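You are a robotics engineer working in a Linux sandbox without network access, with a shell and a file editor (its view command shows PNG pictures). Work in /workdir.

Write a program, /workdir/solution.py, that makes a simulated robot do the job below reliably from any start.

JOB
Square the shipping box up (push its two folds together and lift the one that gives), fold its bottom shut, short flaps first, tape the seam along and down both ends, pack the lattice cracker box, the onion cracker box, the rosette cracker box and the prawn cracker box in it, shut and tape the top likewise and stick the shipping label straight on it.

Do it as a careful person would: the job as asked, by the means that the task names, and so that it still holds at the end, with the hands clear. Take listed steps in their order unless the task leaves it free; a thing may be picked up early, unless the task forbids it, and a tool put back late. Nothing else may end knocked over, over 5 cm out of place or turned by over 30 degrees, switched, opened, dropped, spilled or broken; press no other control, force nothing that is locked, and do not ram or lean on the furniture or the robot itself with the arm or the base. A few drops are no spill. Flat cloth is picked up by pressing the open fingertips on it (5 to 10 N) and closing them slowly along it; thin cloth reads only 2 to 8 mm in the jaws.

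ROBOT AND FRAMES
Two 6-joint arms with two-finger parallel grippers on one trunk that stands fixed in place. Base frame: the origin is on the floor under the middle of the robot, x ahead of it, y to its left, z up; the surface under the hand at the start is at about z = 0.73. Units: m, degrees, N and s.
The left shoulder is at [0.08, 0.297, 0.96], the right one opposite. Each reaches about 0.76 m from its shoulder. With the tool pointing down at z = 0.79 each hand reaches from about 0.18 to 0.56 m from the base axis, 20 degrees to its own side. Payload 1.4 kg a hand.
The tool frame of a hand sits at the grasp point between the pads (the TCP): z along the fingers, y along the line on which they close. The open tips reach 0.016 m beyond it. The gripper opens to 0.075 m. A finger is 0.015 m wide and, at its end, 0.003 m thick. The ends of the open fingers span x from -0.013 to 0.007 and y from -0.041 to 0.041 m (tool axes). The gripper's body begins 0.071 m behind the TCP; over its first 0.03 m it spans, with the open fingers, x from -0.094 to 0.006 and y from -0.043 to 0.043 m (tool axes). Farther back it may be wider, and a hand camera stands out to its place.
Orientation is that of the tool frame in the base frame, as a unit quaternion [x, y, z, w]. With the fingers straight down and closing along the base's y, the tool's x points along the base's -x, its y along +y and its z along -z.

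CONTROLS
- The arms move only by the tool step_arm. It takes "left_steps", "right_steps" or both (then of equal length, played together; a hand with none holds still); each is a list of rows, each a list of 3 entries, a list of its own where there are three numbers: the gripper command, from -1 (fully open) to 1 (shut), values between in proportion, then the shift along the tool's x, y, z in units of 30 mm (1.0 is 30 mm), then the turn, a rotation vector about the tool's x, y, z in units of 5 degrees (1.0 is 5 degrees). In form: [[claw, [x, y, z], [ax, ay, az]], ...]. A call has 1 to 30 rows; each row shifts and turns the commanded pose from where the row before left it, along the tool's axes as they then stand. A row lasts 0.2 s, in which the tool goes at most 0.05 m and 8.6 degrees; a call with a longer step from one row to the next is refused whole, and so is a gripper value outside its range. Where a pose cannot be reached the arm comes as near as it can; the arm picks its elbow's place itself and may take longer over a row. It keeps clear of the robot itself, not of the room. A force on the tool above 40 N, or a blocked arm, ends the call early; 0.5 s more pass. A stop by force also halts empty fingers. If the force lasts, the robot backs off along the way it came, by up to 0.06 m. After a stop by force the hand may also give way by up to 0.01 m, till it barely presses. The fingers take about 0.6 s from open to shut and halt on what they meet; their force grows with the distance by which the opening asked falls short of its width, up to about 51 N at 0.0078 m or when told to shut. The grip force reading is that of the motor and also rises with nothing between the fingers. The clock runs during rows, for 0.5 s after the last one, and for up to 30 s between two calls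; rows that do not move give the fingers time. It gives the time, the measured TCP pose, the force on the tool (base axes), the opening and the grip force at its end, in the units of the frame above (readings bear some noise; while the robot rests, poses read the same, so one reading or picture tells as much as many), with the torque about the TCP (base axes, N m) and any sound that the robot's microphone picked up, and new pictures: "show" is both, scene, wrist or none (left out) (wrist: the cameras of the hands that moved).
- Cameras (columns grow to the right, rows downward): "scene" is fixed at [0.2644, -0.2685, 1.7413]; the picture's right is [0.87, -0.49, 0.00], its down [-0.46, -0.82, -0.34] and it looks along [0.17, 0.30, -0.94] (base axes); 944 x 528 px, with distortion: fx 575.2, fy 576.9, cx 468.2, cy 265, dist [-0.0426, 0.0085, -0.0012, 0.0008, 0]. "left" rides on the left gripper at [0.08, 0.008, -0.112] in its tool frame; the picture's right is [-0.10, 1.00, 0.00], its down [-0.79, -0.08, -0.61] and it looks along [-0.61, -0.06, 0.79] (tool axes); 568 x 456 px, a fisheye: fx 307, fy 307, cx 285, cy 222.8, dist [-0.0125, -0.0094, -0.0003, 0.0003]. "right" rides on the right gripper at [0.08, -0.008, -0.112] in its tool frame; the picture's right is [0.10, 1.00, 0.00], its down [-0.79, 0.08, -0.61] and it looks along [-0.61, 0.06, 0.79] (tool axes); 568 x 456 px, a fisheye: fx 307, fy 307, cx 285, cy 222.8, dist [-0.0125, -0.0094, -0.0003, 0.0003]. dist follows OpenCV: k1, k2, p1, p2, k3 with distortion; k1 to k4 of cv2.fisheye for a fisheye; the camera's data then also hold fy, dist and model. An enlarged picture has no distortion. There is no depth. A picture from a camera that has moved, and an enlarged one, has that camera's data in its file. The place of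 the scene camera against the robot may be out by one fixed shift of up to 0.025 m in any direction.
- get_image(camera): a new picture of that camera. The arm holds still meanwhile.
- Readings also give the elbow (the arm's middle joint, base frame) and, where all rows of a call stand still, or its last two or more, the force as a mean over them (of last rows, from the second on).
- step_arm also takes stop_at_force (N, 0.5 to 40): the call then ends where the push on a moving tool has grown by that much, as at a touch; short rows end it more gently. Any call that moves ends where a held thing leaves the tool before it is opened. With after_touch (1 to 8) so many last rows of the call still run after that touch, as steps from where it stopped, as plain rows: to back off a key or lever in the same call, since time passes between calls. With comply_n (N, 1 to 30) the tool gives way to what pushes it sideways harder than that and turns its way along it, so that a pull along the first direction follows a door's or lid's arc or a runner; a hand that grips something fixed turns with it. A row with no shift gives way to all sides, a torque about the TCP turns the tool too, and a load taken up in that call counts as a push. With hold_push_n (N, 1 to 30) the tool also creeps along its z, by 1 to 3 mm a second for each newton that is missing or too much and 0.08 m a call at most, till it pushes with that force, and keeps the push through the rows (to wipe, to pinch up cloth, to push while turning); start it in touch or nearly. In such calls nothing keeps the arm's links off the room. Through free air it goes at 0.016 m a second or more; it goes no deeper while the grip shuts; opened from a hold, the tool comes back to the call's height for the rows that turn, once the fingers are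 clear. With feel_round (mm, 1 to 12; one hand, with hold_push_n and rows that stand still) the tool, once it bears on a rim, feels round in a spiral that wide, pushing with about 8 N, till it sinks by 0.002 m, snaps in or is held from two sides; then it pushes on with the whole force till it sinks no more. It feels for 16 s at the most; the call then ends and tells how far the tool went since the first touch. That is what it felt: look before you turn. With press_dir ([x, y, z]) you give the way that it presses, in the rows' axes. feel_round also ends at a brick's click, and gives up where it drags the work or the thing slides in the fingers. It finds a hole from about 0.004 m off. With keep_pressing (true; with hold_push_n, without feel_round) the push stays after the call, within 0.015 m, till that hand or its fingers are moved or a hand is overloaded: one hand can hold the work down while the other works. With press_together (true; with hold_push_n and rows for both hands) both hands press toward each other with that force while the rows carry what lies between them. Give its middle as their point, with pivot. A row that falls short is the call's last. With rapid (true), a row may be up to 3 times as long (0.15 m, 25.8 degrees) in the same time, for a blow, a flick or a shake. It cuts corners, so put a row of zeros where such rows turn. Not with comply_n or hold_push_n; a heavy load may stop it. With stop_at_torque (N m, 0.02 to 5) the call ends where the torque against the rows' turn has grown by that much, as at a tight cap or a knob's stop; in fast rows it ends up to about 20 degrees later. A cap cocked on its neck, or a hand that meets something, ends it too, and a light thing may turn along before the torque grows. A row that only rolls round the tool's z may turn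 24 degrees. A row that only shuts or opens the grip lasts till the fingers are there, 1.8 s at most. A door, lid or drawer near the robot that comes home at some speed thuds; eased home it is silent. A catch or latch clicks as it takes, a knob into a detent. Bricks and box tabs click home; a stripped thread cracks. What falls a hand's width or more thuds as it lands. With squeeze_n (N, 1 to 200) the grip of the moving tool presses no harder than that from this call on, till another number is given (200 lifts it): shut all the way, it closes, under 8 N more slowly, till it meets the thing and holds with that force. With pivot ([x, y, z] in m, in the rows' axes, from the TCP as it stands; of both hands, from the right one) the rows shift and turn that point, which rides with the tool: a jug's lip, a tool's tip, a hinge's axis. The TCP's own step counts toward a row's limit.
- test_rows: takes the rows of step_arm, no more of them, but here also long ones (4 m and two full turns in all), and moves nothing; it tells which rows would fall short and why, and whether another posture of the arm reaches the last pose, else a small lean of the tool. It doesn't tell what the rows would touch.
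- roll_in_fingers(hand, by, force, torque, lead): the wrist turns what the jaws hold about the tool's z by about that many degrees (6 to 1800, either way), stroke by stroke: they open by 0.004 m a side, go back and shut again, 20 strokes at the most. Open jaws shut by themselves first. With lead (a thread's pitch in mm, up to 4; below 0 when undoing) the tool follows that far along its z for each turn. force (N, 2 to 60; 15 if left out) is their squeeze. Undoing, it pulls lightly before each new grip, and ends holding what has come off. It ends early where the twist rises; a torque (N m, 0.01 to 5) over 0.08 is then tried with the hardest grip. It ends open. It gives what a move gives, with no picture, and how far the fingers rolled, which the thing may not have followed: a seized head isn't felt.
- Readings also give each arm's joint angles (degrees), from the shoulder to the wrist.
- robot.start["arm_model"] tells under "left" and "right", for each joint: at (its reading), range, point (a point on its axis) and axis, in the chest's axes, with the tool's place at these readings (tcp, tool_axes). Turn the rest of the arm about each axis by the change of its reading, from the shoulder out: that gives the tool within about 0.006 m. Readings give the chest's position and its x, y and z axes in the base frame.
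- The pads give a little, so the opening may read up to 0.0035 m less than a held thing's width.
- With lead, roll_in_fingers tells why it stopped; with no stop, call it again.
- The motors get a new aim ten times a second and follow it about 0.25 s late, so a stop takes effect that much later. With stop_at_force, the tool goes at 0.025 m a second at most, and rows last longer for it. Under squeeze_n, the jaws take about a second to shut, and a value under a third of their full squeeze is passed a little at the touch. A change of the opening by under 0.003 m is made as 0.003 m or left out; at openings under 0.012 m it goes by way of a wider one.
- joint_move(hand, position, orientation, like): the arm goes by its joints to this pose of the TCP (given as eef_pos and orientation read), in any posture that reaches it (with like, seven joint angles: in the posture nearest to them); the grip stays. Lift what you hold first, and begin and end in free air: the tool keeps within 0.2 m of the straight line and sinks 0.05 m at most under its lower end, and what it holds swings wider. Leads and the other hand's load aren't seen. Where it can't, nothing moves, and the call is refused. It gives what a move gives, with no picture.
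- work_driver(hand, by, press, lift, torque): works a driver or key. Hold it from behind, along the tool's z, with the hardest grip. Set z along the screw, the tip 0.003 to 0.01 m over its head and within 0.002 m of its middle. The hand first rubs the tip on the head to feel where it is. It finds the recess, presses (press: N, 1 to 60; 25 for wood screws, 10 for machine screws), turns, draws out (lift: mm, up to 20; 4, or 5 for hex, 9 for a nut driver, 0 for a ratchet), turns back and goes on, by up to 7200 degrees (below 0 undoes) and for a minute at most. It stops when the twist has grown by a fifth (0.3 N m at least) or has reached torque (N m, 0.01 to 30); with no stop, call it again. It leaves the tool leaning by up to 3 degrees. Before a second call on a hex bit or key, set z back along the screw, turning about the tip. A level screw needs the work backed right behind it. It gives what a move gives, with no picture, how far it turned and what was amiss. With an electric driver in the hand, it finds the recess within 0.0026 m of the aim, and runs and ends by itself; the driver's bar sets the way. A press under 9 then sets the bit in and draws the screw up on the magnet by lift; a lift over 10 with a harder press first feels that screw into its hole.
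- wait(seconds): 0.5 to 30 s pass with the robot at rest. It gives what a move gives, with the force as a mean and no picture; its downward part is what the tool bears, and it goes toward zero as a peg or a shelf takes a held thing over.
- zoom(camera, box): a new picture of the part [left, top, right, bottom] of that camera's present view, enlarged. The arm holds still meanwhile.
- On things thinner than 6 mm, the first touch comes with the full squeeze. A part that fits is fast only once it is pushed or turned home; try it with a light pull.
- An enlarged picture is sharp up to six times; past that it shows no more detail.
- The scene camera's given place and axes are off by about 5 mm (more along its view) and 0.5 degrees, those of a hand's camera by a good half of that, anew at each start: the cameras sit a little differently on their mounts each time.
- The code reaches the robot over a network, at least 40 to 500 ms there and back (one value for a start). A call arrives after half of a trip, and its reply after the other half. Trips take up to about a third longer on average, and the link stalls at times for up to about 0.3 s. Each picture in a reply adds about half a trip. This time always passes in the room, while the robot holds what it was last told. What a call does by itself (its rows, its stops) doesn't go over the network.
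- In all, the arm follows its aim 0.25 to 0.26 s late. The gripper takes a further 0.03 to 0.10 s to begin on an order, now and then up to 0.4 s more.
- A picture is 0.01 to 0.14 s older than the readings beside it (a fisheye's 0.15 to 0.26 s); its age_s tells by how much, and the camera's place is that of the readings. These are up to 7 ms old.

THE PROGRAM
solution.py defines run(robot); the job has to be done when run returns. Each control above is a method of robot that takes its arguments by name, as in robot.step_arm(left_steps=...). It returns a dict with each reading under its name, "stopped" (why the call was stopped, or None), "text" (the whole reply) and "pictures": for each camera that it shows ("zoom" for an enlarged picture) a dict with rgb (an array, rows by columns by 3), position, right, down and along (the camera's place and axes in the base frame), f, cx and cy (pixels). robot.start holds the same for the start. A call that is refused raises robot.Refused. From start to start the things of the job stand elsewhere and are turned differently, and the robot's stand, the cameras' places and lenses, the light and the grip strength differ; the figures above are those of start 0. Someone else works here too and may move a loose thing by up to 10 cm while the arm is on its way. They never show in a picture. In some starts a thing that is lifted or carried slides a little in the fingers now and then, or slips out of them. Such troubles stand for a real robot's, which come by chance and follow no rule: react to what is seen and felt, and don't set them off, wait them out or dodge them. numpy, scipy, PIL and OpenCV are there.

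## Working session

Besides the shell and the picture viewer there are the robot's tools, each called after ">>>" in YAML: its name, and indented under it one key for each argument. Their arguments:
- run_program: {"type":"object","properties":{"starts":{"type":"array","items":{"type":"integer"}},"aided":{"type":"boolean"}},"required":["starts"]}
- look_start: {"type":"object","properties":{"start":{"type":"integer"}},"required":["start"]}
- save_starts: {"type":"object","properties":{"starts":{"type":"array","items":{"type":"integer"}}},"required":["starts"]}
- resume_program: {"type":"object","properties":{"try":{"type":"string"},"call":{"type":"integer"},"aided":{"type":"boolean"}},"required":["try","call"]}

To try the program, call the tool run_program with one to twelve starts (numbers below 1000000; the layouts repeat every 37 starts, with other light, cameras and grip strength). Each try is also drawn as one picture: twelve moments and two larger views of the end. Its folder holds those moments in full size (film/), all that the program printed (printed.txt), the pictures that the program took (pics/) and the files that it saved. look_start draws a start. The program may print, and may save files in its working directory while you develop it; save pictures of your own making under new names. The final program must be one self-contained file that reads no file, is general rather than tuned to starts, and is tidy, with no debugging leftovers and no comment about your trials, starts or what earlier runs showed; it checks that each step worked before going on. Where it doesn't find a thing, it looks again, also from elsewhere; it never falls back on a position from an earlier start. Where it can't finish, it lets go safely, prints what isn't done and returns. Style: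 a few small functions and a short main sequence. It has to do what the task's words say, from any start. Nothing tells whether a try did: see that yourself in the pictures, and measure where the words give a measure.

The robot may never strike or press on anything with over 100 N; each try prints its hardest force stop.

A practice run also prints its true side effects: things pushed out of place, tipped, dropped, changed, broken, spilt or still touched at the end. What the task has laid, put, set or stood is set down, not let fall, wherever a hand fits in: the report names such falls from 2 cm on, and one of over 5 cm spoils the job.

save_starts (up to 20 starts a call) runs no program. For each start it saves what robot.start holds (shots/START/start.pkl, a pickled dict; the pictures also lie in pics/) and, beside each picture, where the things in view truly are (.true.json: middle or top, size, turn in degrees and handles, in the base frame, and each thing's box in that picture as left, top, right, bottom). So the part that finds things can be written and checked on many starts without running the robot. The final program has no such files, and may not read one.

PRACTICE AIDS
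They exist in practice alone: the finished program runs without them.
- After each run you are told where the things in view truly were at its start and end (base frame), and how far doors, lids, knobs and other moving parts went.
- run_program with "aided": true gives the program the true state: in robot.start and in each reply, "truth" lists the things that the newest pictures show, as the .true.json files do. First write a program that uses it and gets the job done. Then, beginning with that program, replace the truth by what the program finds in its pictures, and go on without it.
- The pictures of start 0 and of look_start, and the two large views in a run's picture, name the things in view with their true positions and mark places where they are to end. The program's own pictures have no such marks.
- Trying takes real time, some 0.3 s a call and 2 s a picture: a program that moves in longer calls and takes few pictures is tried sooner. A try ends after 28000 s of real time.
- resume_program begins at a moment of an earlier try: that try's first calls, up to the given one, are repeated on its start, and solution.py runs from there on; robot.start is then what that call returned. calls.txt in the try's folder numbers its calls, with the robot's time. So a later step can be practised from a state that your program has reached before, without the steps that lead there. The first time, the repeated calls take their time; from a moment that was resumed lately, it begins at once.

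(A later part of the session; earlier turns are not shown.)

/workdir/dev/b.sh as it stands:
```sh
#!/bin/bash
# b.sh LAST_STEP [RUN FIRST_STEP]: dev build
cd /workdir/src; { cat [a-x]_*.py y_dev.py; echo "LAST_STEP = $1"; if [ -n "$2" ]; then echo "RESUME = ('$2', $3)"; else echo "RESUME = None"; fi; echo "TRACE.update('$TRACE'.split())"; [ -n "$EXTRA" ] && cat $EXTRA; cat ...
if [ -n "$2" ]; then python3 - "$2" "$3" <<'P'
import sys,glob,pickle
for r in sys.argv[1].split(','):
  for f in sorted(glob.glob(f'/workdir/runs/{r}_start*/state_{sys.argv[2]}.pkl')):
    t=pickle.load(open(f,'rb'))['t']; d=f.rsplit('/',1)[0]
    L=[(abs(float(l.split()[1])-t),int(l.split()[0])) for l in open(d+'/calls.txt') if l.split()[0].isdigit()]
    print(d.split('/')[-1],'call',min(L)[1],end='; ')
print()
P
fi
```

```bash
cd /workdir; dev/b.sh 14; cat dev/s.sh; cat dev/l.sh; cat src/y_dev.py
```

```text
#!/bin/bash
# s.sh RUN: step reached, troubles, stops
cd /workdir/runs; for d in $1_start*; do echo "--- ${d#*start}: $(grep -o '^== [0-9]* [A-Za-z_]* #[0-9]*' $d/log.txt | tail -1) stops $(grep -o ' STOP ' $d/log.txt | wc -l) short $(grep -o ' SHORT ' $d/log.txt | wc -l) thud $(grep -o 'thud' $d/log.txt | wc -l)"; grep -E 'Trouble|EXC|label_in' $d/log.txt | cut -c1-${W:-170}; done
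#!/bin/bash
# l.sh RUN [tail lines] [starts]
cd /workdir/runs; r=$1; n=${2:-12}; shift; shift
for d in ${r}_start*; do s=${d#*start}; if [ $# -gt 0 ] && [[ ! " $* " =~ " $s " ]]; then continue; fi; echo "--- $s"; tail -n $n $d/log.txt | cut -c1-${W:-230}; done
MOST = 4
import sys, builtins, pickle, time as _time, traceback, io, glob, re
np.set_printoptions(precision=3, suppress=True, linewidth=220)
_log = open("log.txt", "w")
def log(*a, **k):
    builtins.print(*a, **k, file=_log); _log.flush()
TRUTH = {}
def print(*a): log('\n', now(), *a, end='')
class Spy:
    def __init__(s, robot):
        s.r, s.start, s.Refused, s.t = robot, robot.start, robot.Refused, 0; s.note(robot.start); SPY[:] = [s]
    def note(s, r):
        for t in r.get("truth", []): TRUTH[t["name"]] = dict(t, when=s.r._n)
        s.t = r.get("time", s.t); s.last = r if "left_contact_force" in r else getattr(s, "last", None)
        if r.get("stopped"): log(" STOP", s.r._n - 1, r["stopped"][8:(400 if "TEXT" in TRACE else 70)], end="")
        if r.get("heard") and not MUTE: log(" <%s>" % re.sub("[^a-z]+", " ", str(r["heard"])).strip()[:24], end="")
        for l in r["text"].split("\n"):
            if "out of reach" in l: log(" SHORT", s.r._n - 1, l[:1], l[l.find("("):][:90].replace("the ", ""), end="")
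        return r
    def __getattr__(s, name):
        return lambda **k: s.note(getattr(s.r, name)(**k))
SPY = []
def now(): return "#%d" % (SPY[0].r._n - 1)
def fresh(name):
    t = TRUTH.get(name); return t if t and t["when"] >= SPY[0].r._n - 3 else None
def true_spot(name):
    if name == "flat":
        i = TRUTH.get("shipping box inside"); return i and np.r_[(np.array(i["top"]) + 0.08 * toward(i["yaw"]) + 0.045 * toward(i["yaw"] + 90))[:2], i["yaw"]]
    t = TRUTH.get(dict(label="shipping label", gun="red tape gun").get(name, name + " cracker box"))
    if not t: return None
    if name == "gun": return np.r_[(np.array(t["centre"]) + spin(2, t["yaw"]) @ [-0.0934, -0.017, 0])[:2], t["yaw"]]
    return np.r_[t["centre"][:2], t["yaw"] + 90 * (name == "label")]
def off(name, T):
    t = true_spot(name)
    if t is None: return sp(T) if name != "leaflet" else ""
    d = spot_of(T) - t; return "%.0f,%.0f/%.0f" % (d[0] * 1000, d[1] * 1000, wrapped(d[2]))
def ints(v): return ",".join("-" if x is None else "%.0f" % x for x in v)
def sp(T): s = spot_of(T); return "(%.3f,%.3f,%.0f)" % tuple(s)
def true_box(empty=True):
    """true frame in the bottom-up convention (or top-up), shear, upper angles"""
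    w = [t["now"] if n != "back" else 180 - t["now"] for n in ("left", "right", "back") for t in [fresh("shipping box %s wall" % n)] if t]
    sh = w[0] if w else 90; F = carton(sh); P, Q, ang = [], [], [None] * 4
    for k, n in enumerate(("left", "right", "front", "back")):
        t = fresh("shipping box %s wall" % n) or (n == "front" and fresh("shipping box"))
        if t: P.append(F[3 * k, 0]); Q.append(t["centre"])
        for j, end in ((1, "bottom"), (2, "top")):
            t = fresh("shipping box %s %s flap" % (n, end))
            if t:
                P.append(F[3 * k + j, 0] - F[3 * k + j, 2]); Q.append(t["pivot"])
                if (j == 1) == empty: ang[k if empty or k > 1 else 1 - k] = t["now"]
    if len(P) < 3 or np.linalg.svd(P - np.mean(P, 0))[1][1] < 0.01: return None, sh, ang
    P, Q = np.array(P), np.array(Q); R = Rotation.align_vectors(Q - Q.mean(0), P - P.mean(0))[0].as_matrix()
    T = pose(Q.mean(0) - R @ P.mean(0), R)
    return (T, sh, ang) if empty else (T @ pose(R=spin(1, 180)), 180 - sh, ang)
def box_truth(box, ref=None):
    T, sh, ang = true_box(box.empty); out = "T%.0f[%s]" % (sh, ints(ang))
    if T is None: return out
    if ref is None: d = difference(box.T, T); return out + " e%s/%.0f" % (ints(d[3:] * 1000), d[2])
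    D = inverse(ref) @ T; return out + " @%s/%s" % (ints(D[:3, 3] * 1000), ints(difference(D, pose())[:3])) + (" P%s th%.0f" % (" ".join(ints(place(inverse(T) @ a.pose, a.tip) * 1000) for a in box.rig.arms), np.degrees(np.arccos(T[2, 2]))) if "PTS" in TRACE else "")
TRACE = set(); _go = Rig.go
def go(s, goals, within=pose(), *a, **k):
    st = [f for f in traceback.extract_stack() if f.name not in ("go", "settle", "<listcomp>", "roll", "hover")][-1:]; st = [f for f in st if f.name in TRACE]
    if not st: return _go(s, goals, within, *a, **k)
    e = _go(s, goals, within, *a, **dict(k, show="scene")); out = ""
    for arm, way in goals.items():
        T = goal_in(within, way[-1] if isinstance(way, list) else way)[0]; R = within[:3, :3]
        out += " %s%s f%s" % (arm.name[0], ints((place(arm.pose, arm.tip) - place(T, arm.tip)) @ R * 1000), ints(np.array(SPY[0].last[arm.name + "_contact_force"]) @ R))
    if len(s.right.held) > 2: out += gun_truth(s.right, within)
    log("\n ", now(), "L%d" % st[-1].lineno, out, box_truth(BOX[0], within), end=""); return e
def gun_truth(arm, B):
    t = fresh("red tape gun"); G = arm.pose @ inverse(arm.grip); out = " R%s" % ints(place(inverse(B) @ G, ROLLER) * 1000 - 1000 * LID * Z)
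    if t and t["when"] == SPY[0].r._n:
        out += " G%s %s" % (ints((np.array(t["centre"]) - place(G, np.array([0.0934, 0.017, 0]))) @ B[:3, :3] * 1000), {k: v for k, v in t.items() if k not in ("name", "centre", "size", "when")} if "RAW" in TRACE else "")
    return out
Rig.go = go; BOX = []
class _P(pickle.Pickler):
    def persistent_id(s, o):
        if isinstance(o, Spy): return "robot"
        if isinstance(o, type) and globals().get(o.__name__) is o: return o.__name__
def _make(cls): return cls.__new__(cls)
def save(scene, tag, name):
    objs = dict(scene=scene, rig=scene.rig, left=scene.rig.left, right=scene.rig.right, box=scene.box)
    def enc(v):
        for k, o in objs.items():
            if o is not None and v is o: return "@" + k
        return type(v)(map(enc, v)) if isinstance(v, (tuple, list)) else v
    n = SPY[0].r._n - 1
    pickle.dump(dict({k: {a: enc(v) for a, v in vars(o).items() if a != "robot"} for k, o in objs.items() if o}, t=SPY[0].t), open(f"state_{tag}.pkl", "wb"))
    log(f"\n== {tag} {name} #{n} t={SPY[0].t:.0f}", end="")
def restore(robot, data):
    objs = {k: _make(c) for k, c in dict(scene=Scene, rig=Rig, left=Arm, right=Arm, box=Box).items() if k in data}
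    def dec(v):
        return objs[v[1:]] if isinstance(v, str) and v[:1] == "@" else type(v)(map(dec, v)) if isinstance(v, (tuple, list)) else v
    for k, o in objs.items(): vars(o).update({a: dec(v) for a, v in data[k].items()})
    objs["scene"].form = {n: THINGS[n] if n == "gun" else f for n, f in objs["scene"].form.items()}
    for k, d in (("box", dict(taped=RESUME[1] % 50 > 5, packed=list(CRACKERS) * (RESUME[1] % 50 > 7))), ("left", dict(holds=None)), ("right", dict(holds=None))):
        for a, v in d.items(): vars(objs[k]).setdefault(a, v)
    objs["rig"].robot = Spy(robot); return objs["scene"]
_find = Scene.find
def find(s, name, views, spots=None):
    before = dict(s.at); ok = _find(s, name, views, spots); log("", name[:3], ok and off(name, s.at[name]), end=";"); FINDS.append(0)
    pickle.dump(dict(name=name, at=before, after=s.at.get(name), ok=ok, spots=None if spots is None else np.float16(spots), true=true_spot(name), views=dumped(views)), open("find_%s_%d.pkl" % (now()[1:], len(FINDS)), "wb"))
    return ok
FINDS = []
def dumped(views): return [(v.T, v.spread, np.packbits(v.free > 0.5), v.tag) for v in views]
Scene.find = find
_Fit = Fit.__init__
def _init(s, *a, **k): _Fit(s, *a, **k); LAST[:] = [s]
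LAST = []; Fit.__init__ = _init
_look = Box.look; _fit = Box.fit; SH = []
def fit(s, views, *a): r = _fit(s, views, *a); SH.append((r, views, LAST[0])); return r
def tcp_shifts(rig, fit):
    out = ""
    for v, n in zip(fit.views, fit.nudges):
        for a in rig.arms:
            if v.tag[1] == a.name: p = place(inverse(a.mount), 0 * X); out += " %s%s" % (a.name[0], ints((place(nudged(v.T, n), p) - place(v.T, p)) * 1000))
    return out
Box.fit = fit
def look(s, *a, **k):
    guess = copy.copy(s); name = traceback.extract_stack()[-2].name; ok = False; SH.clear()
    try: d = _look(s, *a, **k); ok = True; return d
    finally:
        log("\n", now(), name[:9], sp(s.T), "mv%.0f" % (length(s.T[:3, 3] - guess.T[:3, 3]) * 1000), "%.0f[%s]" % (s.shear, ints(s.upper)), "/".join("%.0f" % (100 * r[0]) for r in SH[:13]), box_truth(s) + tcp_shifts(s.rig, max(SH, key=lambda r: r[0])[2]), "" if ok else "FAILED", end="")
        pickle.dump(dict(T=guess.T, shear=guess.shear, upper=guess.upper, lower=guess.lower, a=a, k=k, truth={n: t for n in TRUTH for t in [fresh(n)] if t},
                         views=dumped(SH[0][1])), open("look_%s.pkl" % now()[1:], "wb"))
Box.look = look
_view = Scene.view
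def view(s, arm=None, *a, **k):
    v = _view(s, arm, *a, **k); name = arm.name if arm else "scene"; v.tag = (int(v.picture["rgb"][::7, ::7].sum()), name, s.tone.get(name, 0.)); return v
_send = Rig.send
def send(s, ways, options):
    stopped = _send(s, ways, options); row = int(re.search(r"row (\d+)", stopped).group(1)) - 1 if stopped and "row" in stopped else -1
    for arm, way in ways.items():
        d = difference(way[min(row, len(way) - 1)], arm.reading)
        if length(d[3:]) > 0.11 or stopped: log(" [%s gap%.0f/%.0f q%s f%.0f]" % (arm.name[0], length(d[3:]) * 1000, length(d[:3]), ints(arm.ik(way[min(row, len(way) - 1)]) - arm.ik(arm.reading)), length(np.array(SPY[0].last[arm.name + "_contact_force"]))), end="")
    return stopped
Rig.send = send
Scene.view = view
_best = Station.best
def best(s, *a, **k):
    T, score = _best(s, *a, **k)
    if traceback.extract_stack()[-2].name != "make_room": log(" spot", sp(T), "%.0f" % score, end="")
    return T, score
Station.best = best
_take, _put = take, put
def take(scene, arm, name, grip):
    log("\n", now(), "take", arm.name[0], name[:3], "%.0f" % slanted(scene, arm, name, scene.at[name], grip[None])[1][0], end=""); r = _take(scene, arm, name, grip); log(" w%.0f" % (arm.width * 1000), r, end=""); return r
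def put(scene, arm, name, T):
    log("\n", now(), "put", name[:3], sp(T), end=""); return _put(scene, arm, name, T)
_regard = regard_gun
def regard_gun(scene):
    r = _regard(scene); d = difference(scene.rig.right.grip, TAPING_GRIP); log(" inhand %.0f %s %.0f" % (d[1], ints(d[3:] * 1000), 100 * LAST[0].share), end=""); return r
_roll = Strip.roll
def roll(s, *a, **k):
    n = len(s.rig.heard); MUTE[:] = [1]; r = _roll(s, *a, **k); MUTE.clear(); h = "".join(w[0].upper() for w in re.findall("rip|snap|thud", s.rig.heard[n:]))
    y = place(inverse(s.B) @ s.right.pose, s.right.tip)[1]
    log(" %.0f,%.0f%s%s" % (s.x * 1000, s.z * 1000, "y%.0f" % (y * 1000) if abs(y) > 0.005 else "", h), end=""); return r
Strip.roll = roll; MUTE = []
_label_in = label_in
def label_in(scene, T, reach):
    r = _label_in(scene, T, reach); t = fresh("shipping label"); log("\n", now(), "label_in", r, "%.2f" % LAST[0].share, t and (ints(place(inverse(T), np.array(t["centre"])) * 1000), "%.0f" % wrapped(t["yaw"] + 90 - heading_of(T), 180)), end=""); return r
```

>>> run_program:
  starts: [111,112,113,114,115,116,118,119,121,122,123,124]
  aided: true

```text
start 111: the program ran to its end; ended at 905 s after 605 calls; force stops 0; side effects: none; picture: runs/118_start111/film.png
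truly, at the start (base frame, m): shipping box middle [0.4, -0.038, 0.732], turned -90.0 degrees; lattice cracker box middle [0.329, 0.128, 0.749], turned 60.0 degrees; shipping box inside top [0.355, -0.038, 0.813], turned -90.0 degrees; onion cracker box middle [0.285, 0.36, 0.749], turned -170.0 degrees; rosette cracker box middle [0.394, 0.35, 0.749], turned -1.0 degrees; prawn cracker box middle [0.42, 0.261, 0.749], turned 22.0 degrees; shipping label middle [0.525, 0.212, 0.805], turned -90.0 degrees; shipping box left bottom flap middle [0.313, -0.008, 0.738], turned to 0.0 degrees (shut 90.0, open 0.0); shipping box front bottom flap middle [0.309, -0.038, 0.732], turned to 0.0 degrees (shut 90.0, open 0.0); shipping box left wall middle [0.4, -0.008, 0.738], turned to 2.0 degrees (shut 90.0, open 0.0); shipping box back bottom flap middle [0.309, -0.198, 0.741], turned to 0.0 degrees (shut 90.0, open 0.0); shipping box left top flap middle [0.487, -0.008, 0.738], turned to 0.0 degrees (shut 90.0, open 0.0); shipping box front top flap middle [0.491, -0.038, 0.732], turned to 0.0 degrees (shut 90.0, open 0.0); shipping box back wall middle [0.4, -0.198, 0.741], turned to 178.0 degrees (shut 90.0, open 0.0); label feeder middle [0.551, 0.212, 0.767], turned -90.0 degrees; shipping box back top flap middle [0.491, -0.198, 0.741], turned to 0.0 degrees (shut 90.0, open 0.0)
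truly, at the end (base frame, m): shipping box middle [0.528, -0.074, 0.861], turned 142.0 degrees; lattice cracker box middle [0.294, 0.172, 0.749], turned 6.0 degrees; shipping box inside top [0.478, -0.138, 0.906], turned 142.0 degrees; onion cracker box middle [0.285, 0.36, 0.749], turned -170.0 degrees; rosette cracker box middle [0.394, 0.35, 0.749], turned -1.0 degrees; prawn cracker box middle [0.42, 0.261, 0.749], turned 22.0 degrees; shipping label middle [0.525, 0.212, 0.805], turned -90.0 degrees; label feeder middle [0.551, 0.212, 0.767], turned -90.0 degrees; shipping box right wall middle [0.392, -0.071, 0.861], turned to 92.1 degrees (shut 90.0, open 0.0); shipping box right bottom flap middle [0.425, -0.095, 0.908], turned to 90.0 degrees (shut 90.0, open 0.0); shipping box right top flap middle [0.391, -0.071, 0.774], turned to -1.0 degrees (shut 90.0, open 0.0); shipping box front bottom flap middle [0.503, -0.106, 0.912], turned to 90.3 degrees (shut 90.0, open 0.0)
truly, parts that move: shipping box left bottom flap turns from 90 (shut) to 0 (open) degrees: 0 at the start, -1.3 to 150.2 on the way, 90 at the end; shipping box front bottom flap turns from 90 (shut) to 0 (open) degrees: 0 at the start, -7.1 to 90.3 on the way, 90.3 at the end; shipping box left wall turns from 90 (shut) to 0 (open) degrees: 2 at the start, 2 to 111.6 on the way, 92.1 at the end; shipping box back bottom flap turns from 90 (shut) to 0 (open) degrees: 0 at the start, -5.3 to 90.3 on the way, 90 at the end; shipping box left top flap turns from 90 (shut) to 0 (open) degrees: 0 at the start, -1.2 to 0.7 on the way, 0.1 at the end; shipping box front top flap turns from 90 (shut) to 0 (open) degrees: 0 at the start, -1.1 to 3.4 on the way, 0.5 at the end; shipping box back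 wall turns from 90 (shut) to 0 (open) degrees: 178 at the start, 68.4 to 178 on the way, 87.9 at the end; shipping box back top flap turns from 90 (shut) to 0 (open) degrees: 0 at the start, -3.1 to 3.7 on the way, -0.1 at the end

start 112: the program ran to its end; ended at 1284 s after 880 calls; force stops 0; side effects: none; picture: runs/118_start112/film.png
truly, at the start (base frame, m): shipping box middle [0.327, -0.093, 0.732], turned -70.0 degrees; lattice cracker box middle [0.273, 0.194, 0.749], turned -102.0 degrees; shipping box inside top [0.285, -0.108, 0.813], turned -70.0 degrees; onion cracker box middle [0.317, 0.377, 0.749], turned 155.0 degrees; rosette cracker box middle [0.4, 0.124, 0.749], turned 132.0 degrees; prawn cracker box middle [0.57, 0.305, 0.749], turned -126.0 degrees; shipping label middle [0.514, 0.154, 0.805], turned -88.0 degrees; shipping box left wall middle [0.317, -0.064, 0.738], turned to 2.0 degrees (shut 90.0, open 0.0); shipping box left bottom flap middle [0.235, -0.094, 0.738], turned to 0.0 degrees (shut 90.0, open 0.0); shipping box front bottom flap middle [0.241, -0.124, 0.732], turned to 0.0 degrees (shut 90.0, open 0.0); shipping box left top flap middle [0.399, -0.035, 0.738], turned to 0.0 degrees (shut 90.0, open 0.0); shipping box front top flap middle [0.413, -0.062, 0.732], turned to 0.0 degrees (shut 90.0, open 0.0); label feeder middle [0.54, 0.155, 0.767], turned -88.0 degrees; shipping box back wall middle [0.381, -0.243, 0.741], turned to 178.0 degrees (shut 90.0, open 0.0); shipping box back bottom flap middle [0.295, -0.274, 0.741], turned to 0.0 degrees (shut 90.0, open 0.0); shipping box back top flap middle [0.467, -0.212, 0.741], turned to 0.0 degrees (shut 90.0, open 0.0)
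truly, at the end (base frame, m): shipping box middle [0.363, -0.178, 0.782], turned 131.0 degrees; shipping label middle [0.444, -0.108, 0.835], turned -140.0 degrees; red tape gun middle [0.412, -0.411, 0.759], turned 17.0 degrees
truly, parts that move: shipping box left wall turns from 90 (shut) to 0 (open) degrees: 2 at the start, 2 to 100.8 on the way, 91 at the end; shipping box left bottom flap turns from 90 (shut) to 0 (open) degrees: 0 at the start, -2.9 to 161.5 on the way, 89.7 at the end; shipping box front bottom flap turns from 90 (shut) to 0 (open) degrees: 0 at the start, -2.7 to 90.3 on the way, 90 at the end; shipping box left top flap turns from 90 (shut) to 0 (open) degrees: 0 at the start, -2.2 to 94.5 on the way, 90 at the end; shipping box front top flap turns from 90 (shut) to 0 (open) degrees: 0 at the start, -7.1 to 90.3 on the way, 90.1 at the end; shipping box back wall turns from 90 (shut) to 0 (open) degrees: 178 at the start, 79.2 to 178 on the way, 89 at the end; shipping box back bottom flap turns from 90 (shut) to 0 (open) degrees: 0 at the start, -4.9 to 90.3 on the way, 90 at the end; shipping box back top flap turns from 90 (shut) to 0 (open) degrees: 0 at the start, -5.9 to 90.3 on the way, 90.3 at the end

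start 113: the program ran to its end; ended at 1266 s after 847 calls; force stops 0; side effects: none; picture: runs/118_start113/film.png
truly, at the start (base frame, m): lattice cracker box middle [0.39, 0.107, 0.749], turned -87.0 degrees; shipping box inside top [0.455, -0.088, 0.813], turned -90.0 degrees; onion cracker box middle [0.365, 0.262, 0.749], turned -58.0 degrees; rosette cracker box middle [0.534, 0.097, 0.749], turned 105.0 degrees; prawn cracker box middle [0.487, 0.32, 0.749], turned 146.0 degrees; shipping label middle [0.625, 0.162, 0.805], turned -90.0 degrees; shipping box left bottom flap middle [0.413, -0.058, 0.738], turned to 0.0 degrees (shut 90.0, open 0.0); shipping box front bottom flap middle [0.409, -0.088, 0.732], turned to 0.0 degrees (shut 90.0, open 0.0); shipping box left wall middle [0.5, -0.058, 0.738], turned to 2.0 degrees (shut 90.0, open 0.0); shipping box back bottom flap middle [0.409, -0.248, 0.741], turned to 0.0 degrees (shut 90.0, open 0.0); label feeder middle [0.651, 0.162, 0.767], turned -90.0 degrees; shipping box back wall middle [0.5, -0.248, 0.741], turned to 178.0 degrees (shut 90.0, open 0.0); shipping box left top flap middle [0.587, -0.058, 0.738], turned to 0.0 degrees (shut 90.0, open 0.0); shipping box front top flap middle [0.591, -0.088, 0.732], turned to 0.0 degrees (shut 90.0, open 0.0); shipping box back top flap middle [0.591, -0.248, 0.741], turned to 0.0 degrees (shut 90.0, open 0.0)
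truly, at the end (base frame, m): shipping box middle [0.507, -0.068, 0.732], turned 5.0 degrees; lattice cracker box middle [0.385, 0.12, 0.749], turned -81.0 degrees; shipping box inside top [0.511, -0.113, 0.813], turned 5.0 degrees; onion cracker box middle [0.365, 0.262, 0.749], turned -58.0 degrees; rosette cracker box middle [0.531, 0.11, 0.749], turned 95.0 degrees; prawn cracker box middle [0.487, 0.32, 0.749], turned 146.0 degrees; shipping label middle [0.625, 0.162, 0.805], turned -90.0 degrees; shipping box back top flap middle [0.495, 0.022, 0.894], turned to 1.5 degrees (shut 90.0, open 0.0); shipping box left top flap middle [0.386, 0.009, 0.814], turned to 0.8 degrees (shut 90.0, open 0.0); shipping box back wall middle [0.503, -0.068, 0.895], turned to 88.6 degrees (shut 90.0, open 0.0); shipping box left wall middle [0.393, -0.078, 0.814], turned to 91.4 degrees (shut 90.0, open 0.0); shipping box back bottom flap middle [0.507, -0.119, 0.855], turned to 90.0 degrees (shut 90.0, open 0.0); shipping box left bottom flap middle [0.438, -0.121, 0.815], turned to 89.8 degrees (shut 90.0, open 0.0); shipping box front top flap middle [0.499, 0.023, 0.734], turned to 3.1 degrees (shut 90.0, open 0.0); shipping box right top flap middle [0.607, 0.028, 0.813], turned to 1.5 degrees (shut 90.0, open 0.0); shipping box front bottom flap middle [0.511, -0.119, 0.772], turned to 90.1 degrees (shut 90.0, open 0.0)
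truly, parts that move: shipping box left bottom flap turns from 90 (shut) to 0 (open) degrees: 0 at the start, -1.7 to 168.3 on the way, 89.8 at the end; shipping box front bottom flap turns from 90 (shut) to 0 (open) degrees: 0 at the start, -3 to 90.3 on the way, 90.1 at the end; shipping box left wall turns from 90 (shut) to 0 (open) degrees: 2 at the start, 2 to 108.4 on the way, 91.4 at the end; shipping box back bottom flap turns from 90 (shut) to 0 (open) degrees: 0 at the start, -5.4 to 90.3 on the way, 90 at the end; shipping box back wall turns from 90 (shut) to 0 (open) degrees: 178 at the start, 71.6 to 178 on the way, 88.6 at the end; shipping box left top flap turns from 90 (shut) to 0 (open) degrees: 0 at the start, -1.4 to 2.3 on the way, 0.8 at the end; shipping box front top flap turns from 90 (shut) to 0 (open) degrees: 0 at the start, -5.1 to 13.2 on the way, 3.1 at the end; shipping box back top flap turns from 90 (shut) to 0 (open) degrees: 0 at the start, -0.8 to 10.1 on the way, 1.5 at the end

start 114: the program ran to its end; ended at 1460 s after 878 calls; force stops 0; side effects: order carton back bottom is still touched; order gun is still touched; picture: runs/118_start114/film.png
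truly, at the start (base frame, m): shipping box middle [0.496, -0.051, 0.732], turned -70.0 degrees; lattice cracker box middle [0.39, 0.188, 0.749], turned -113.0 degrees; shipping box inside top [0.454, -0.066, 0.813], turned -70.0 degrees; onion cracker box middle [0.387, 0.364, 0.749], turned -160.0 degrees; rosette cracker box middle [0.508, 0.14, 0.749], turned 65.0 degrees; prawn cracker box middle [0.522, 0.268, 0.749], turned 59.0 degrees; shipping label middle [0.644, 0.243, 0.805], turned -107.0 degrees; shipping box left bottom flap middle [0.404, -0.052, 0.738], turned to 0.0 degrees (shut 90.0, open 0.0); shipping box front bottom flap middle [0.41, -0.082, 0.732], turned to 0.0 degrees (shut 90.0, open 0.0); shipping box left wall middle [0.486, -0.022, 0.738], turned to 2.0 degrees (shut 90.0, open 0.0); shipping box back bottom flap middle [0.465, -0.232, 0.741], turned to 0.0 degrees (shut 90.0, open 0.0); shipping box left top flap middle [0.568, 0.007, 0.738], turned to 0.0 degrees (shut 90.0, open 0.0); shipping box front top flap middle [0.582, -0.02, 0.732], turned to 0.0 degrees (shut 90.0, open 0.0); shipping box back wall middle [0.55, -0.201, 0.741], turned to 178.0 degrees (shut 90.0, open 0.0); label feeder middle [0.669, 0.235, 0.767], turned -107.0 degrees; shipping box back top flap middle [0.636, -0.17, 0.741], turned to 0.0 degrees (shut 90.0, open 0.0)
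truly, at the end (base frame, m): shipping box middle [0.418, -0.17, 0.861], turned -38.0 degrees; lattice cracker box middle [0.39, 0.188, 0.749], turned -113.0 degrees; shipping box inside top [0.469, -0.105, 0.906], turned -38.0 degrees; onion cracker box middle [0.387, 0.364, 0.749], turned -160.0 degrees; rosette cracker box middle [0.502, 0.162, 0.749], turned 59.0 degrees; prawn cracker box middle [0.522, 0.268, 0.749], turned 59.0 degrees; shipping label middle [0.644, 0.243, 0.805], turned -107.0 degrees; shipping box back bottom flap middle [0.49, -0.07, 0.912], turned to 90.3 degrees (shut 90.0, open 0.0); shipping box back wall middle [0.515, -0.038, 0.861], turned to 88.2 degrees (shut 90.0, open 0.0); red tape gun middle [0.287, 0.03, 1.083], turned -39.0 degrees; shipping box left bottom flap middle [0.412, -0.059, 0.908], turned to 90.0 degrees (shut 90.0, open 0.0); shipping box front bottom flap middle [0.444, -0.138, 0.912], turned to 90.2 degrees (shut 90.0, open 0.0); shipping box right bottom flap middle [0.522, -0.149, 0.906], turned to 92.8 degrees (shut 90.0, open 0.0); shipping box left wall middle [0.379, -0.035, 0.861], turned to 91.8 degrees (shut 90.0, open 0.0); shipping box back top flap middle [0.515, -0.038, 0.77], turned to 0.7 degrees (shut 90.0, open 0.0); shipping box right wall middle [0.555, -0.173, 0.861], turned to 91.8 degrees (shut 90.0, open 0.0)
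truly, parts that move: shipping box left bottom flap turns from 90 (shut) to 0 (open) degrees: 0 at the start, -1.7 to 151.1 on the way, 90 at the end; shipping box front bottom flap turns from 90 (shut) to 0 (open) degrees: 0 at the start, -3.8 to 90.3 on the way, 90.2 at the end; shipping box left wall turns from 90 (shut) to 0 (open) degrees: 2 at the start, 2 to 108.4 on the way, 91.8 at the end; shipping box back bottom flap turns from 90 (shut) to 0 (open) degrees: 0 at the start, -6.1 to 90.3 on the way, 90.3 at the end; shipping box left top flap turns from 90 (shut) to 0 (open) degrees: 0 at the start, -0.7 to 0 on the way, -0.4 at the end; shipping box front top flap turns from 90 (shut) to 0 (open) degrees: 0 at the start, -3 to 2.4 on the way, 1.2 at the end; shipping box back wall turns from 90 (shut) to 0 (open) degrees: 178 at the start, 71.6 to 178 on the way, 88.2 at the end; shipping box back top flap turns from 90 (shut) to 0 (open) degrees: 0 at the start, -0.8 to 3.7 on the way, 0.7 at the end

start 115: the program did not end by itself; ended at 100 s after 55 calls; force stops 0; side effects: none; picture: runs/118_start115/film.png
truly, at the start (base frame, m): shipping box middle [0.415, -0.058, 0.732], turned -75.0 degrees; lattice cracker box middle [0.433, 0.164, 0.749], turned -99.0 degrees; shipping box inside top [0.372, -0.07, 0.813], turned -75.0 degrees; onion cracker box middle [0.453, 0.389, 0.749], turned -52.0 degrees; rosette cracker box middle [0.537, 0.143, 0.749], turned -73.0 degrees; prawn cracker box middle [0.607, 0.312, 0.749], turned -49.0 degrees; shipping label middle [0.648, 0.145, 0.805], turned -66.0 degrees; shipping box left bottom flap middle [0.323, -0.052, 0.738], turned to 0.0 degrees (shut 90.0, open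 0.0); shipping box front bottom flap middle [0.327, -0.083, 0.732], turned to 0.0 degrees (shut 90.0, open 0.0); shipping box left wall middle [0.407, -0.029, 0.738], turned to 2.0 degrees (shut 90.0, open 0.0); shipping box back bottom flap middle [0.369, -0.237, 0.741], turned to 0.0 degrees (shut 90.0, open 0.0); shipping box left top flap middle [0.491, -0.006, 0.738], turned to 0.0 degrees (shut 90.0, open 0.0); shipping box front top flap middle [0.503, -0.034, 0.732], turned to 0.0 degrees (shut 90.0, open 0.0); shipping box back wall middle [0.457, -0.212, 0.741], turned to 178.0 degrees (shut 90.0, open 0.0); shipping box back top flap middle [0.546, -0.188, 0.741], turned to 0.0 degrees (shut 90.0, open 0.0)
truly, at the end (base frame, m): shipping box middle [0.415, -0.058, 0.732], turned -75.0 degrees; lattice cracker box middle [0.433, 0.164, 0.749], turned -99.0 degrees; shipping box inside top [0.372, -0.07, 0.813], turned -75.0 degrees; onion cracker box middle [0.453, 0.389, 0.749], turned -52.0 degrees; rosette cracker box middle [0.537, 0.143, 0.749], turned -73.0 degrees; prawn cracker box middle [0.607, 0.312, 0.749], turned -49.0 degrees; shipping label middle [0.648, 0.145, 0.805], turned -66.0 degrees
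truly, parts that move: shipping box left bottom flap turns from 90 (shut) to 0 (open) degrees: 0 at the start, 0 to 0 on the way, 0 at the end; shipping box front bottom flap turns from 90 (shut) to 0 (open) degrees: 0 at the start, 0 to 0 on the way, 0 at the end; shipping box left wall turns from 90 (shut) to 0 (open) degrees: 2 at the start, 2 to 2 on the way, 2 at the end; shipping box back bottom flap turns from 90 (shut) to 0 (open) degrees: 0 at the start, 0 to 0 on the way, 0 at the end; shipping box left top flap turns from 90 (shut) to 0 (open) degrees: 0 at the start, 0 to 0 on the way, 0 at the end; shipping box front top flap turns from 90 (shut) to 0 (open) degrees: 0 at the start, 0 to 0 on the way, 0 at the end; shipping box back wall turns from 90 (shut) to 0 (open) degrees: 178 at the start, 178 to 178 on the way, 178 at the end; shipping box back top flap turns from 90 (shut) to 0 (open) degrees: 0 at the start, 0 to 0 on the way, 0 at the end

start 116: the program ran to its end; ended at 581 s after 382 calls; force stops 0; side effects: order carton right bottom is still touched; order carton front bottom is still touched; picture: runs/118_start116/film.png
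truly, at the start (base frame, m): shipping box middle [0.468, -0.085, 0.732], turned -72.0 degrees; lattice cracker box middle [0.423, 0.102, 0.749], turned -65.0 degrees; shipping box inside top [0.426, -0.099, 0.813], turned -72.0 degrees; onion cracker box middle [0.45, 0.247, 0.749], turned 88.0 degrees; rosette cracker box middle [0.555, 0.097, 0.749], turned -18.0 degrees; prawn cracker box middle [0.473, 0.348, 0.749], turned 3.0 degrees; shipping label middle [0.675, 0.216, 0.805], turned -64.0 degrees; shipping box left bottom flap middle [0.376, -0.083, 0.738], turned to 0.0 degrees (shut 90.0, open 0.0); shipping box front bottom flap middle [0.381, -0.113, 0.732], turned to 0.0 degrees (shut 90.0, open 0.0); shipping box left wall middle [0.459, -0.056, 0.738], turned to 2.0 degrees (shut 90.0, open 0.0); shipping box back bottom flap middle [0.43, -0.265, 0.741], turned to 0.0 degrees (shut 90.0, open 0.0); shipping box left top flap middle [0.542, -0.029, 0.738], turned to 0.0 degrees (shut 90.0, open 0.0); shipping box front top flap middle [0.555, -0.057, 0.732], turned to 0.0 degrees (shut 90.0, open 0.0); shipping box back wall middle [0.517, -0.237, 0.741], turned to 178.0 degrees (shut 90.0, open 0.0); shipping box back top flap middle [0.604, -0.209, 0.741], turned to 0.0 degrees (shut 90.0, open 0.0)
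truly, at the end (base frame, m): shipping box middle [0.375, -0.059, 0.859], turned -92.0 degrees; lattice cracker box middle [0.425, 0.128, 0.749], turned -70.0 degrees; shipping box inside top [0.456, -0.061, 0.905], turned -92.0 degrees; onion cracker box middle [0.45, 0.247, 0.749], turned 88.0 degrees; rosette cracker box middle [0.555, 0.102, 0.749], turned -23.0 degrees; prawn cracker box middle [0.473, 0.348, 0.749], turned 3.0 degrees; shipping label middle [0.675, 0.216, 0.805], turned -64.0 degrees; shipping box right bottom flap middle [0.451, -0.191, 0.944], turned to 26.4 degrees (shut 90.0, open 0.0); shipping box front bottom flap middle [0.379, -0.059, 0.95], turned to 8.2 degrees (shut 90.0, open 0.0); shipping box left bottom flap middle [0.451, 0.016, 0.948], turned to -1.2 degrees (shut 90.0, open 0.0); shipping box right wall middle [0.444, -0.208, 0.86], turned to 64.2 degrees (shut 90.0, open 0.0); shipping box left wall middle [0.452, 0.016, 0.86], turned to 64.2 degrees (shut 90.0, open 0.0); shipping box back bottom flap middle [0.527, -0.133, 0.952], turned to -10.4 degrees (shut 90.0, open 0.0); shipping box back wall middle [0.521, -0.133, 0.861], turned to 115.8 degrees (shut 90.0, open 0.0); shipping box right top flap middle [0.445, -0.208, 0.773], turned to -1.1 degrees (shut 90.0, open 0.0); shipping box left top flap middle [0.453, 0.015, 0.773], turned to 1.2 degrees (shut 90.0, open 0.0)
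truly, parts that move: shipping box left bottom flap turns from 90 (shut) to 0 (open) degrees: 0 at the start, -2 to 0.4 on the way, -1.2 at the end; shipping box front bottom flap turns from 90 (shut) to 0 (open) degrees: 0 at the start, -2.3 to 8.9 on the way, 8.2 at the end; shipping box left wall turns from 90 (shut) to 0 (open) degrees: 2 at the start, 2 to 109.4 on the way, 64.2 at the end; shipping box back bottom flap turns from 90 (shut) to 0 (open) degrees: 0 at the start, -15.2 to 0.9 on the way, -10.4 at the end; shipping box left top flap turns from 90 (shut) to 0 (open) degrees: 0 at the start, -1 to 2.7 on the way, 1.2 at the end; shipping box front top flap turns from 90 (shut) to 0 (open) degrees: 0 at the start, -20.4 to 2.4 on the way, -8.7 at the end; shipping box back wall turns from 90 (shut) to 0 (open) degrees: 178 at the start, 70.6 to 178 on the way, 115.8 at the end; shipping box back top flap turns from 90 (shut) to 0 (open) degrees: 0 at the start, 0 to 1.2 on the way, 0.2 at the end

start 118: the program ran to its end; ended at 1539 s after 1025 calls; force stops 1, the hardest at 40 N; side effects: none; picture: runs/118_start118/film.png
truly, at the start (base frame, m): lattice cracker box middle [0.281, 0.165, 0.749], turned 89.0 degrees; shipping box inside top [0.427, -0.017, 0.813], turned -126.0 degrees; onion cracker box middle [0.279, 0.308, 0.749], turned 77.0 degrees; rosette cracker box middle [0.432, 0.175, 0.749], turned -72.0 degrees; prawn cracker box middle [0.408, 0.31, 0.749], turned -113.0 degrees; shipping label middle [0.552, 0.203, 0.805], turned -100.0 degrees; shipping box back bottom flap middle [0.296, -0.12, 0.741], turned to 0.0 degrees (shut 90.0, open 0.0); shipping box right bottom flap middle [0.282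, -0.147, 0.735], turned to -0.0 degrees (shut 90.0, open 0.0); shipping box front bottom flap middle [0.389, 0.01, 0.732], turned to 0.0 degrees (shut 90.0, open 0.0); shipping box back wall middle [0.37, -0.173, 0.741], turned to 178.0 degrees (shut 90.0, open 0.0); shipping box left bottom flap middle [0.41, 0.032, 0.738], turned to 0.0 degrees (shut 90.0, open 0.0); shipping box left wall middle [0.481, -0.019, 0.738], turned to 2.0 degrees (shut 90.0, open 0.0); label feeder middle [0.577, 0.198, 0.767], turned -100.0 degrees; shipping box back top flap middle [0.444, -0.226, 0.741], turned to 0.0 degrees (shut 90.0, open 0.0); shipping box front top flap middle [0.538, -0.097, 0.732], turned to 0.0 degrees (shut 90.0, open 0.0); shipping box left top flap middle [0.552, -0.07, 0.738], turned to 0.0 degrees (shut 90.0, open 0.0)
truly, at the end (base frame, m): shipping box middle [0.548, -0.07, 0.782], turned -48.0 degrees; shipping label middle [0.505, -0.107, 0.835], turned -139.0 degrees
truly, parts that move: shipping box back bottom flap turns from 90 (shut) to 0 (open) degrees: 0 at the start, -5.2 to 90.3 on the way, 90 at the end; shipping box right bottom flap turns from 90 (shut) to 0 (open) degrees: -0 at the start, -0 to 150.7 on the way, 89.7 at the end; shipping box front bottom flap turns from 90 (shut) to 0 (open) degrees: 0 at the start, -4 to 90.3 on the way, 90 at the end; shipping box back wall turns from 90 (shut) to 0 (open) degrees: 178 at the start, 69.3 to 178 on the way, 88.4 at the end; shipping box left bottom flap turns from 90 (shut) to 0 (open) degrees: 0 at the start, -5.4 to 164.9 on the way, 89.7 at the end; shipping box left wall turns from 90 (shut) to 0 (open) degrees: 2 at the start, 2 to 110.7 on the way, 91.6 at the end; shipping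 box back top flap turns from 90 (shut) to 0 (open) degrees: 0 at the start, -4.8 to 90.3 on the way, 89.9 at the end; shipping box front top flap turns from 90 (shut) to 0 (open) degrees: 0 at the start, -5.9 to 90.3 on the way, 90.3 at the end

start 119: the program ran to its end; ended at 1302 s after 811 calls; force stops 0; side effects: none; picture: runs/118_start119/film.png
truly, at the start (base frame, m): shipping box middle [0.487, -0.112, 0.732], turned -61.0 degrees; lattice cracker box middle [0.383, 0.096, 0.749], turned -2.0 degrees; shipping box inside top [0.448, -0.134, 0.813], turned -61.0 degrees; onion cracker box middle [0.408, 0.229, 0.749], turned -55.0 degrees; rosette cracker box middle [0.49, 0.093, 0.749], turned -77.0 degrees; prawn cracker box middle [0.517, 0.21, 0.749], turned 75.0 degrees; shipping label middle [0.617, 0.159, 0.805], turned -91.0 degrees; shipping box left bottom flap middle [0.396, -0.128, 0.738], turned to 0.0 degrees (shut 90.0, open 0.0); shipping box front bottom flap middle [0.407, -0.156, 0.732], turned to 0.0 degrees (shut 90.0, open 0.0); shipping box left wall middle [0.472, -0.086, 0.738], turned to 2.0 degrees (shut 90.0, open 0.0); label feeder middle [0.643, 0.159, 0.767], turned -91.0 degrees; shipping box left top flap middle [0.549, -0.044, 0.738], turned to 0.0 degrees (shut 90.0, open 0.0); shipping box front top flap middle [0.567, -0.068, 0.732], turned to 0.0 degrees (shut 90.0, open 0.0); shipping box back bottom flap middle [0.483, -0.296, 0.741], turned to 0.0 degrees (shut 90.0, open 0.0); shipping box back wall middle [0.564, -0.252, 0.741], turned to 178.0 degrees (shut 90.0, open 0.0)
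truly, at the end (base frame, m): shipping box middle [0.548, -0.078, 0.782], turned -46.0 degrees; shipping label middle [0.507, -0.115, 0.835], turned -137.0 degrees
truly, parts that move: shipping box left bottom flap turns from 90 (shut) to 0 (open) degrees: 0 at the start, -3.6 to 168.9 on the way, 89.7 at the end; shipping box front bottom flap turns from 90 (shut) to 0 (open) degrees: 0 at the start, -3.6 to 90.4 on the way, 90 at the end; shipping box left wall turns from 90 (shut) to 0 (open) degrees: 2 at the start, 2 to 108.9 on the way, 90.7 at the end; shipping box left top flap turns from 90 (shut) to 0 (open) degrees: 0 at the start, -1.2 to 165.2 on the way, 89.8 at the end; shipping box front top flap turns from 90 (shut) to 0 (open) degrees: 0 at the start, -2.7 to 90.1 on the way, 90.1 at the end; shipping box back bottom flap turns from 90 (shut) to 0 (open) degrees: 0 at the start, -5.5 to 90.3 on the way, 90 at the end; shipping box back wall turns from 90 (shut) to 0 (open) degrees: 178 at the start, 71.1 to 178 on the way, 89.3 at the end; shipping box back top flap turns from 90 (shut) to 0 (open) degrees: 0 at the start, -2.8 to 90.3 on the way, 90 at the end

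start 121: the program ran to its end; ended at 189 s after 112 calls; force stops 0; side effects: none; picture: runs/118_start121/film.png
truly, at the start (base frame, m): shipping box middle [0.333, -0.133, 0.732], turned -78.0 degrees; lattice cracker box middle [0.272, 0.068, 0.749], turned 106.0 degrees; shipping box inside top [0.289, -0.143, 0.813], turned -78.0 degrees; onion cracker box middle [0.258, 0.289, 0.749], turned -92.0 degrees; rosette cracker box middle [0.394, 0.226, 0.749], turned -19.0 degrees; prawn cracker box middle [0.378, 0.101, 0.749], turned -8.0 degrees; shipping label middle [0.561, 0.074, 0.805], turned -67.0 degrees; shipping box left bottom flap middle [0.241, -0.123, 0.738], turned to 0.0 degrees (shut 90.0, open 0.0); shipping box left wall middle [0.326, -0.104, 0.738], turned to 2.0 degrees (shut 90.0, open 0.0); shipping box front bottom flap middle [0.244, -0.153, 0.732], turned to 0.0 degrees (shut 90.0, open 0.0); shipping box left top flap middle [0.412, -0.085, 0.738], turned to 0.0 degrees (shut 90.0, open 0.0); shipping box front top flap middle [0.422, -0.114, 0.732], turned to 0.0 degrees (shut 90.0, open 0.0); shipping box back bottom flap middle [0.277, -0.309, 0.741], turned to 0.0 degrees (shut 90.0, open 0.0); shipping box back wall middle [0.367, -0.29, 0.741], turned to 178.0 degrees (shut 90.0, open 0.0); shipping box right bottom flap middle [0.288, -0.338, 0.735], turned to -0.0 degrees (shut 90.0, open 0.0); shipping box back top flap middle [0.456, -0.27, 0.741], turned to 0.0 degrees (shut 90.0, open 0.0)
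truly, at the end (base frame, m): shipping box middle [0.333, -0.133, 0.732], turned -78.0 degrees; lattice cracker box middle [0.272, 0.068, 0.749], turned 106.0 degrees; shipping box inside top [0.289, -0.143, 0.813], turned -78.0 degrees; onion cracker box middle [0.258, 0.289, 0.749], turned -92.0 degrees; rosette cracker box middle [0.394, 0.226, 0.749], turned -19.0 degrees; prawn cracker box middle [0.378, 0.101, 0.749], turned -8.0 degrees; shipping label middle [0.561, 0.074, 0.805], turned -67.0 degrees; shipping box right bottom flap middle [0.288, -0.338, 0.735], turned to -0.0 degrees (shut 90.0, open 0.0); shipping box back bottom flap middle [0.277, -0.309, 0.741], turned to 0.0 degrees (shut 90.0, open 0.0); red tape gun middle [0.4, -0.483, 0.759], turned 7.0 degrees
truly, parts that move: shipping box left bottom flap turns from 90 (shut) to 0 (open) degrees: 0 at the start, 0 to 0 on the way, 0 at the end; shipping box left wall turns from 90 (shut) to 0 (open) degrees: 2 at the start, 2 to 2 on the way, 2 at the end; shipping box front bottom flap turns from 90 (shut) to 0 (open) degrees: 0 at the start, 0 to 0 on the way, 0 at the end; shipping box left top flap turns from 90 (shut) to 0 (open) degrees: 0 at the start, 0 to 0 on the way, 0 at the end; shipping box front top flap turns from 90 (shut) to 0 (open) degrees: 0 at the start, 0 to 0 on the way, 0 at the end; shipping box back bottom flap turns from 90 (shut) to 0 (open) degrees: 0 at the start, 0 to 0 on the way, 0 at the end; shipping box back wall turns from 90 (shut) to 0 (open) degrees: 178 at the start, 178 to 178 on the way, 178 at the end; shipping box right bottom flap turns from 90 (shut) to 0 (open) degrees: -0 at the start, -0 to -0 on the way, -0 at the end

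start 122: the program ran to its end; ended at 1226 s after 808 calls; force stops 0; side effects: none; picture: runs/118_start122/film.png
truly, at the start (base frame, m): shipping box middle [0.427, -0.158, 0.732], turned -75.0 degrees; lattice cracker box middle [0.337, 0.126, 0.749], turned 79.0 degrees; shipping box inside top [0.384, -0.17, 0.813], turned -75.0 degrees; onion cracker box middle [0.336, 0.259, 0.749], turned 59.0 degrees; rosette cracker box middle [0.486, 0.085, 0.749], turned 176.0 degrees; prawn cracker box middle [0.449, 0.225, 0.749], turned -26.0 degrees; shipping label middle [0.606, 0.197, 0.805], turned -80.0 degrees; shipping box left bottom flap middle [0.335, -0.152, 0.738], turned to 0.0 degrees (shut 90.0, open 0.0); shipping box front bottom flap middle [0.339, -0.182, 0.732], turned to 0.0 degrees (shut 90.0, open 0.0); label feeder middle [0.632, 0.202, 0.767], turned -80.0 degrees; shipping box left wall middle [0.419, -0.129, 0.738], turned to 2.0 degrees (shut 90.0, open 0.0); shipping box left top flap middle [0.504, -0.106, 0.738], turned to 0.0 degrees (shut 90.0, open 0.0); shipping box back bottom flap middle [0.381, -0.336, 0.741], turned to 0.0 degrees (shut 90.0, open 0.0); shipping box front top flap middle [0.515, -0.134, 0.732], turned to 0.0 degrees (shut 90.0, open 0.0); shipping box back wall middle [0.469, -0.312, 0.741], turned to 178.0 degrees (shut 90.0, open 0.0)
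truly, at the end (base frame, m): shipping box middle [0.52, -0.096, 0.782], turned -48.0 degrees; shipping label middle [0.475, -0.128, 0.836], turned -139.0 degrees
truly, parts that move: shipping box left bottom flap turns from 90 (shut) to 0 (open) degrees: 0 at the start, -3 to 168.5 on the way, 89.7 at the end; shipping box front bottom flap turns from 90 (shut) to 0 (open) degrees: 0 at the start, -3.3 to 90.3 on the way, 90 at the end; shipping box left wall turns from 90 (shut) to 0 (open) degrees: 2 at the start, 2 to 108 on the way, 91.7 at the end; shipping box left top flap turns from 90 (shut) to 0 (open) degrees: 0 at the start, -1.2 to 168.3 on the way, 90 at the end; shipping box back bottom flap turns from 90 (shut) to 0 (open) degrees: 0 at the start, -7.1 to 90.3 on the way, 90 at the end; shipping box front top flap turns from 90 (shut) to 0 (open) degrees: 0 at the start, -4.5 to 90.3 on the way, 90.3 at the end; shipping box back wall turns from 90 (shut) to 0 (open) degrees: 178 at the start, 72 to 178 on the way, 88.3 at the end; shipping box back top flap turns from 90 (shut) to 0 (open) degrees: 0 at the start, -3.4 to 90.3 on the way, 90 at the end

start 123: the program ran to its end; ended at 604 s after 375 calls; force stops 0; side effects: order lattice on the floor; order carton left bottom is still touched; order carton front bottom is still touched; picture: runs/118_start123/film.png
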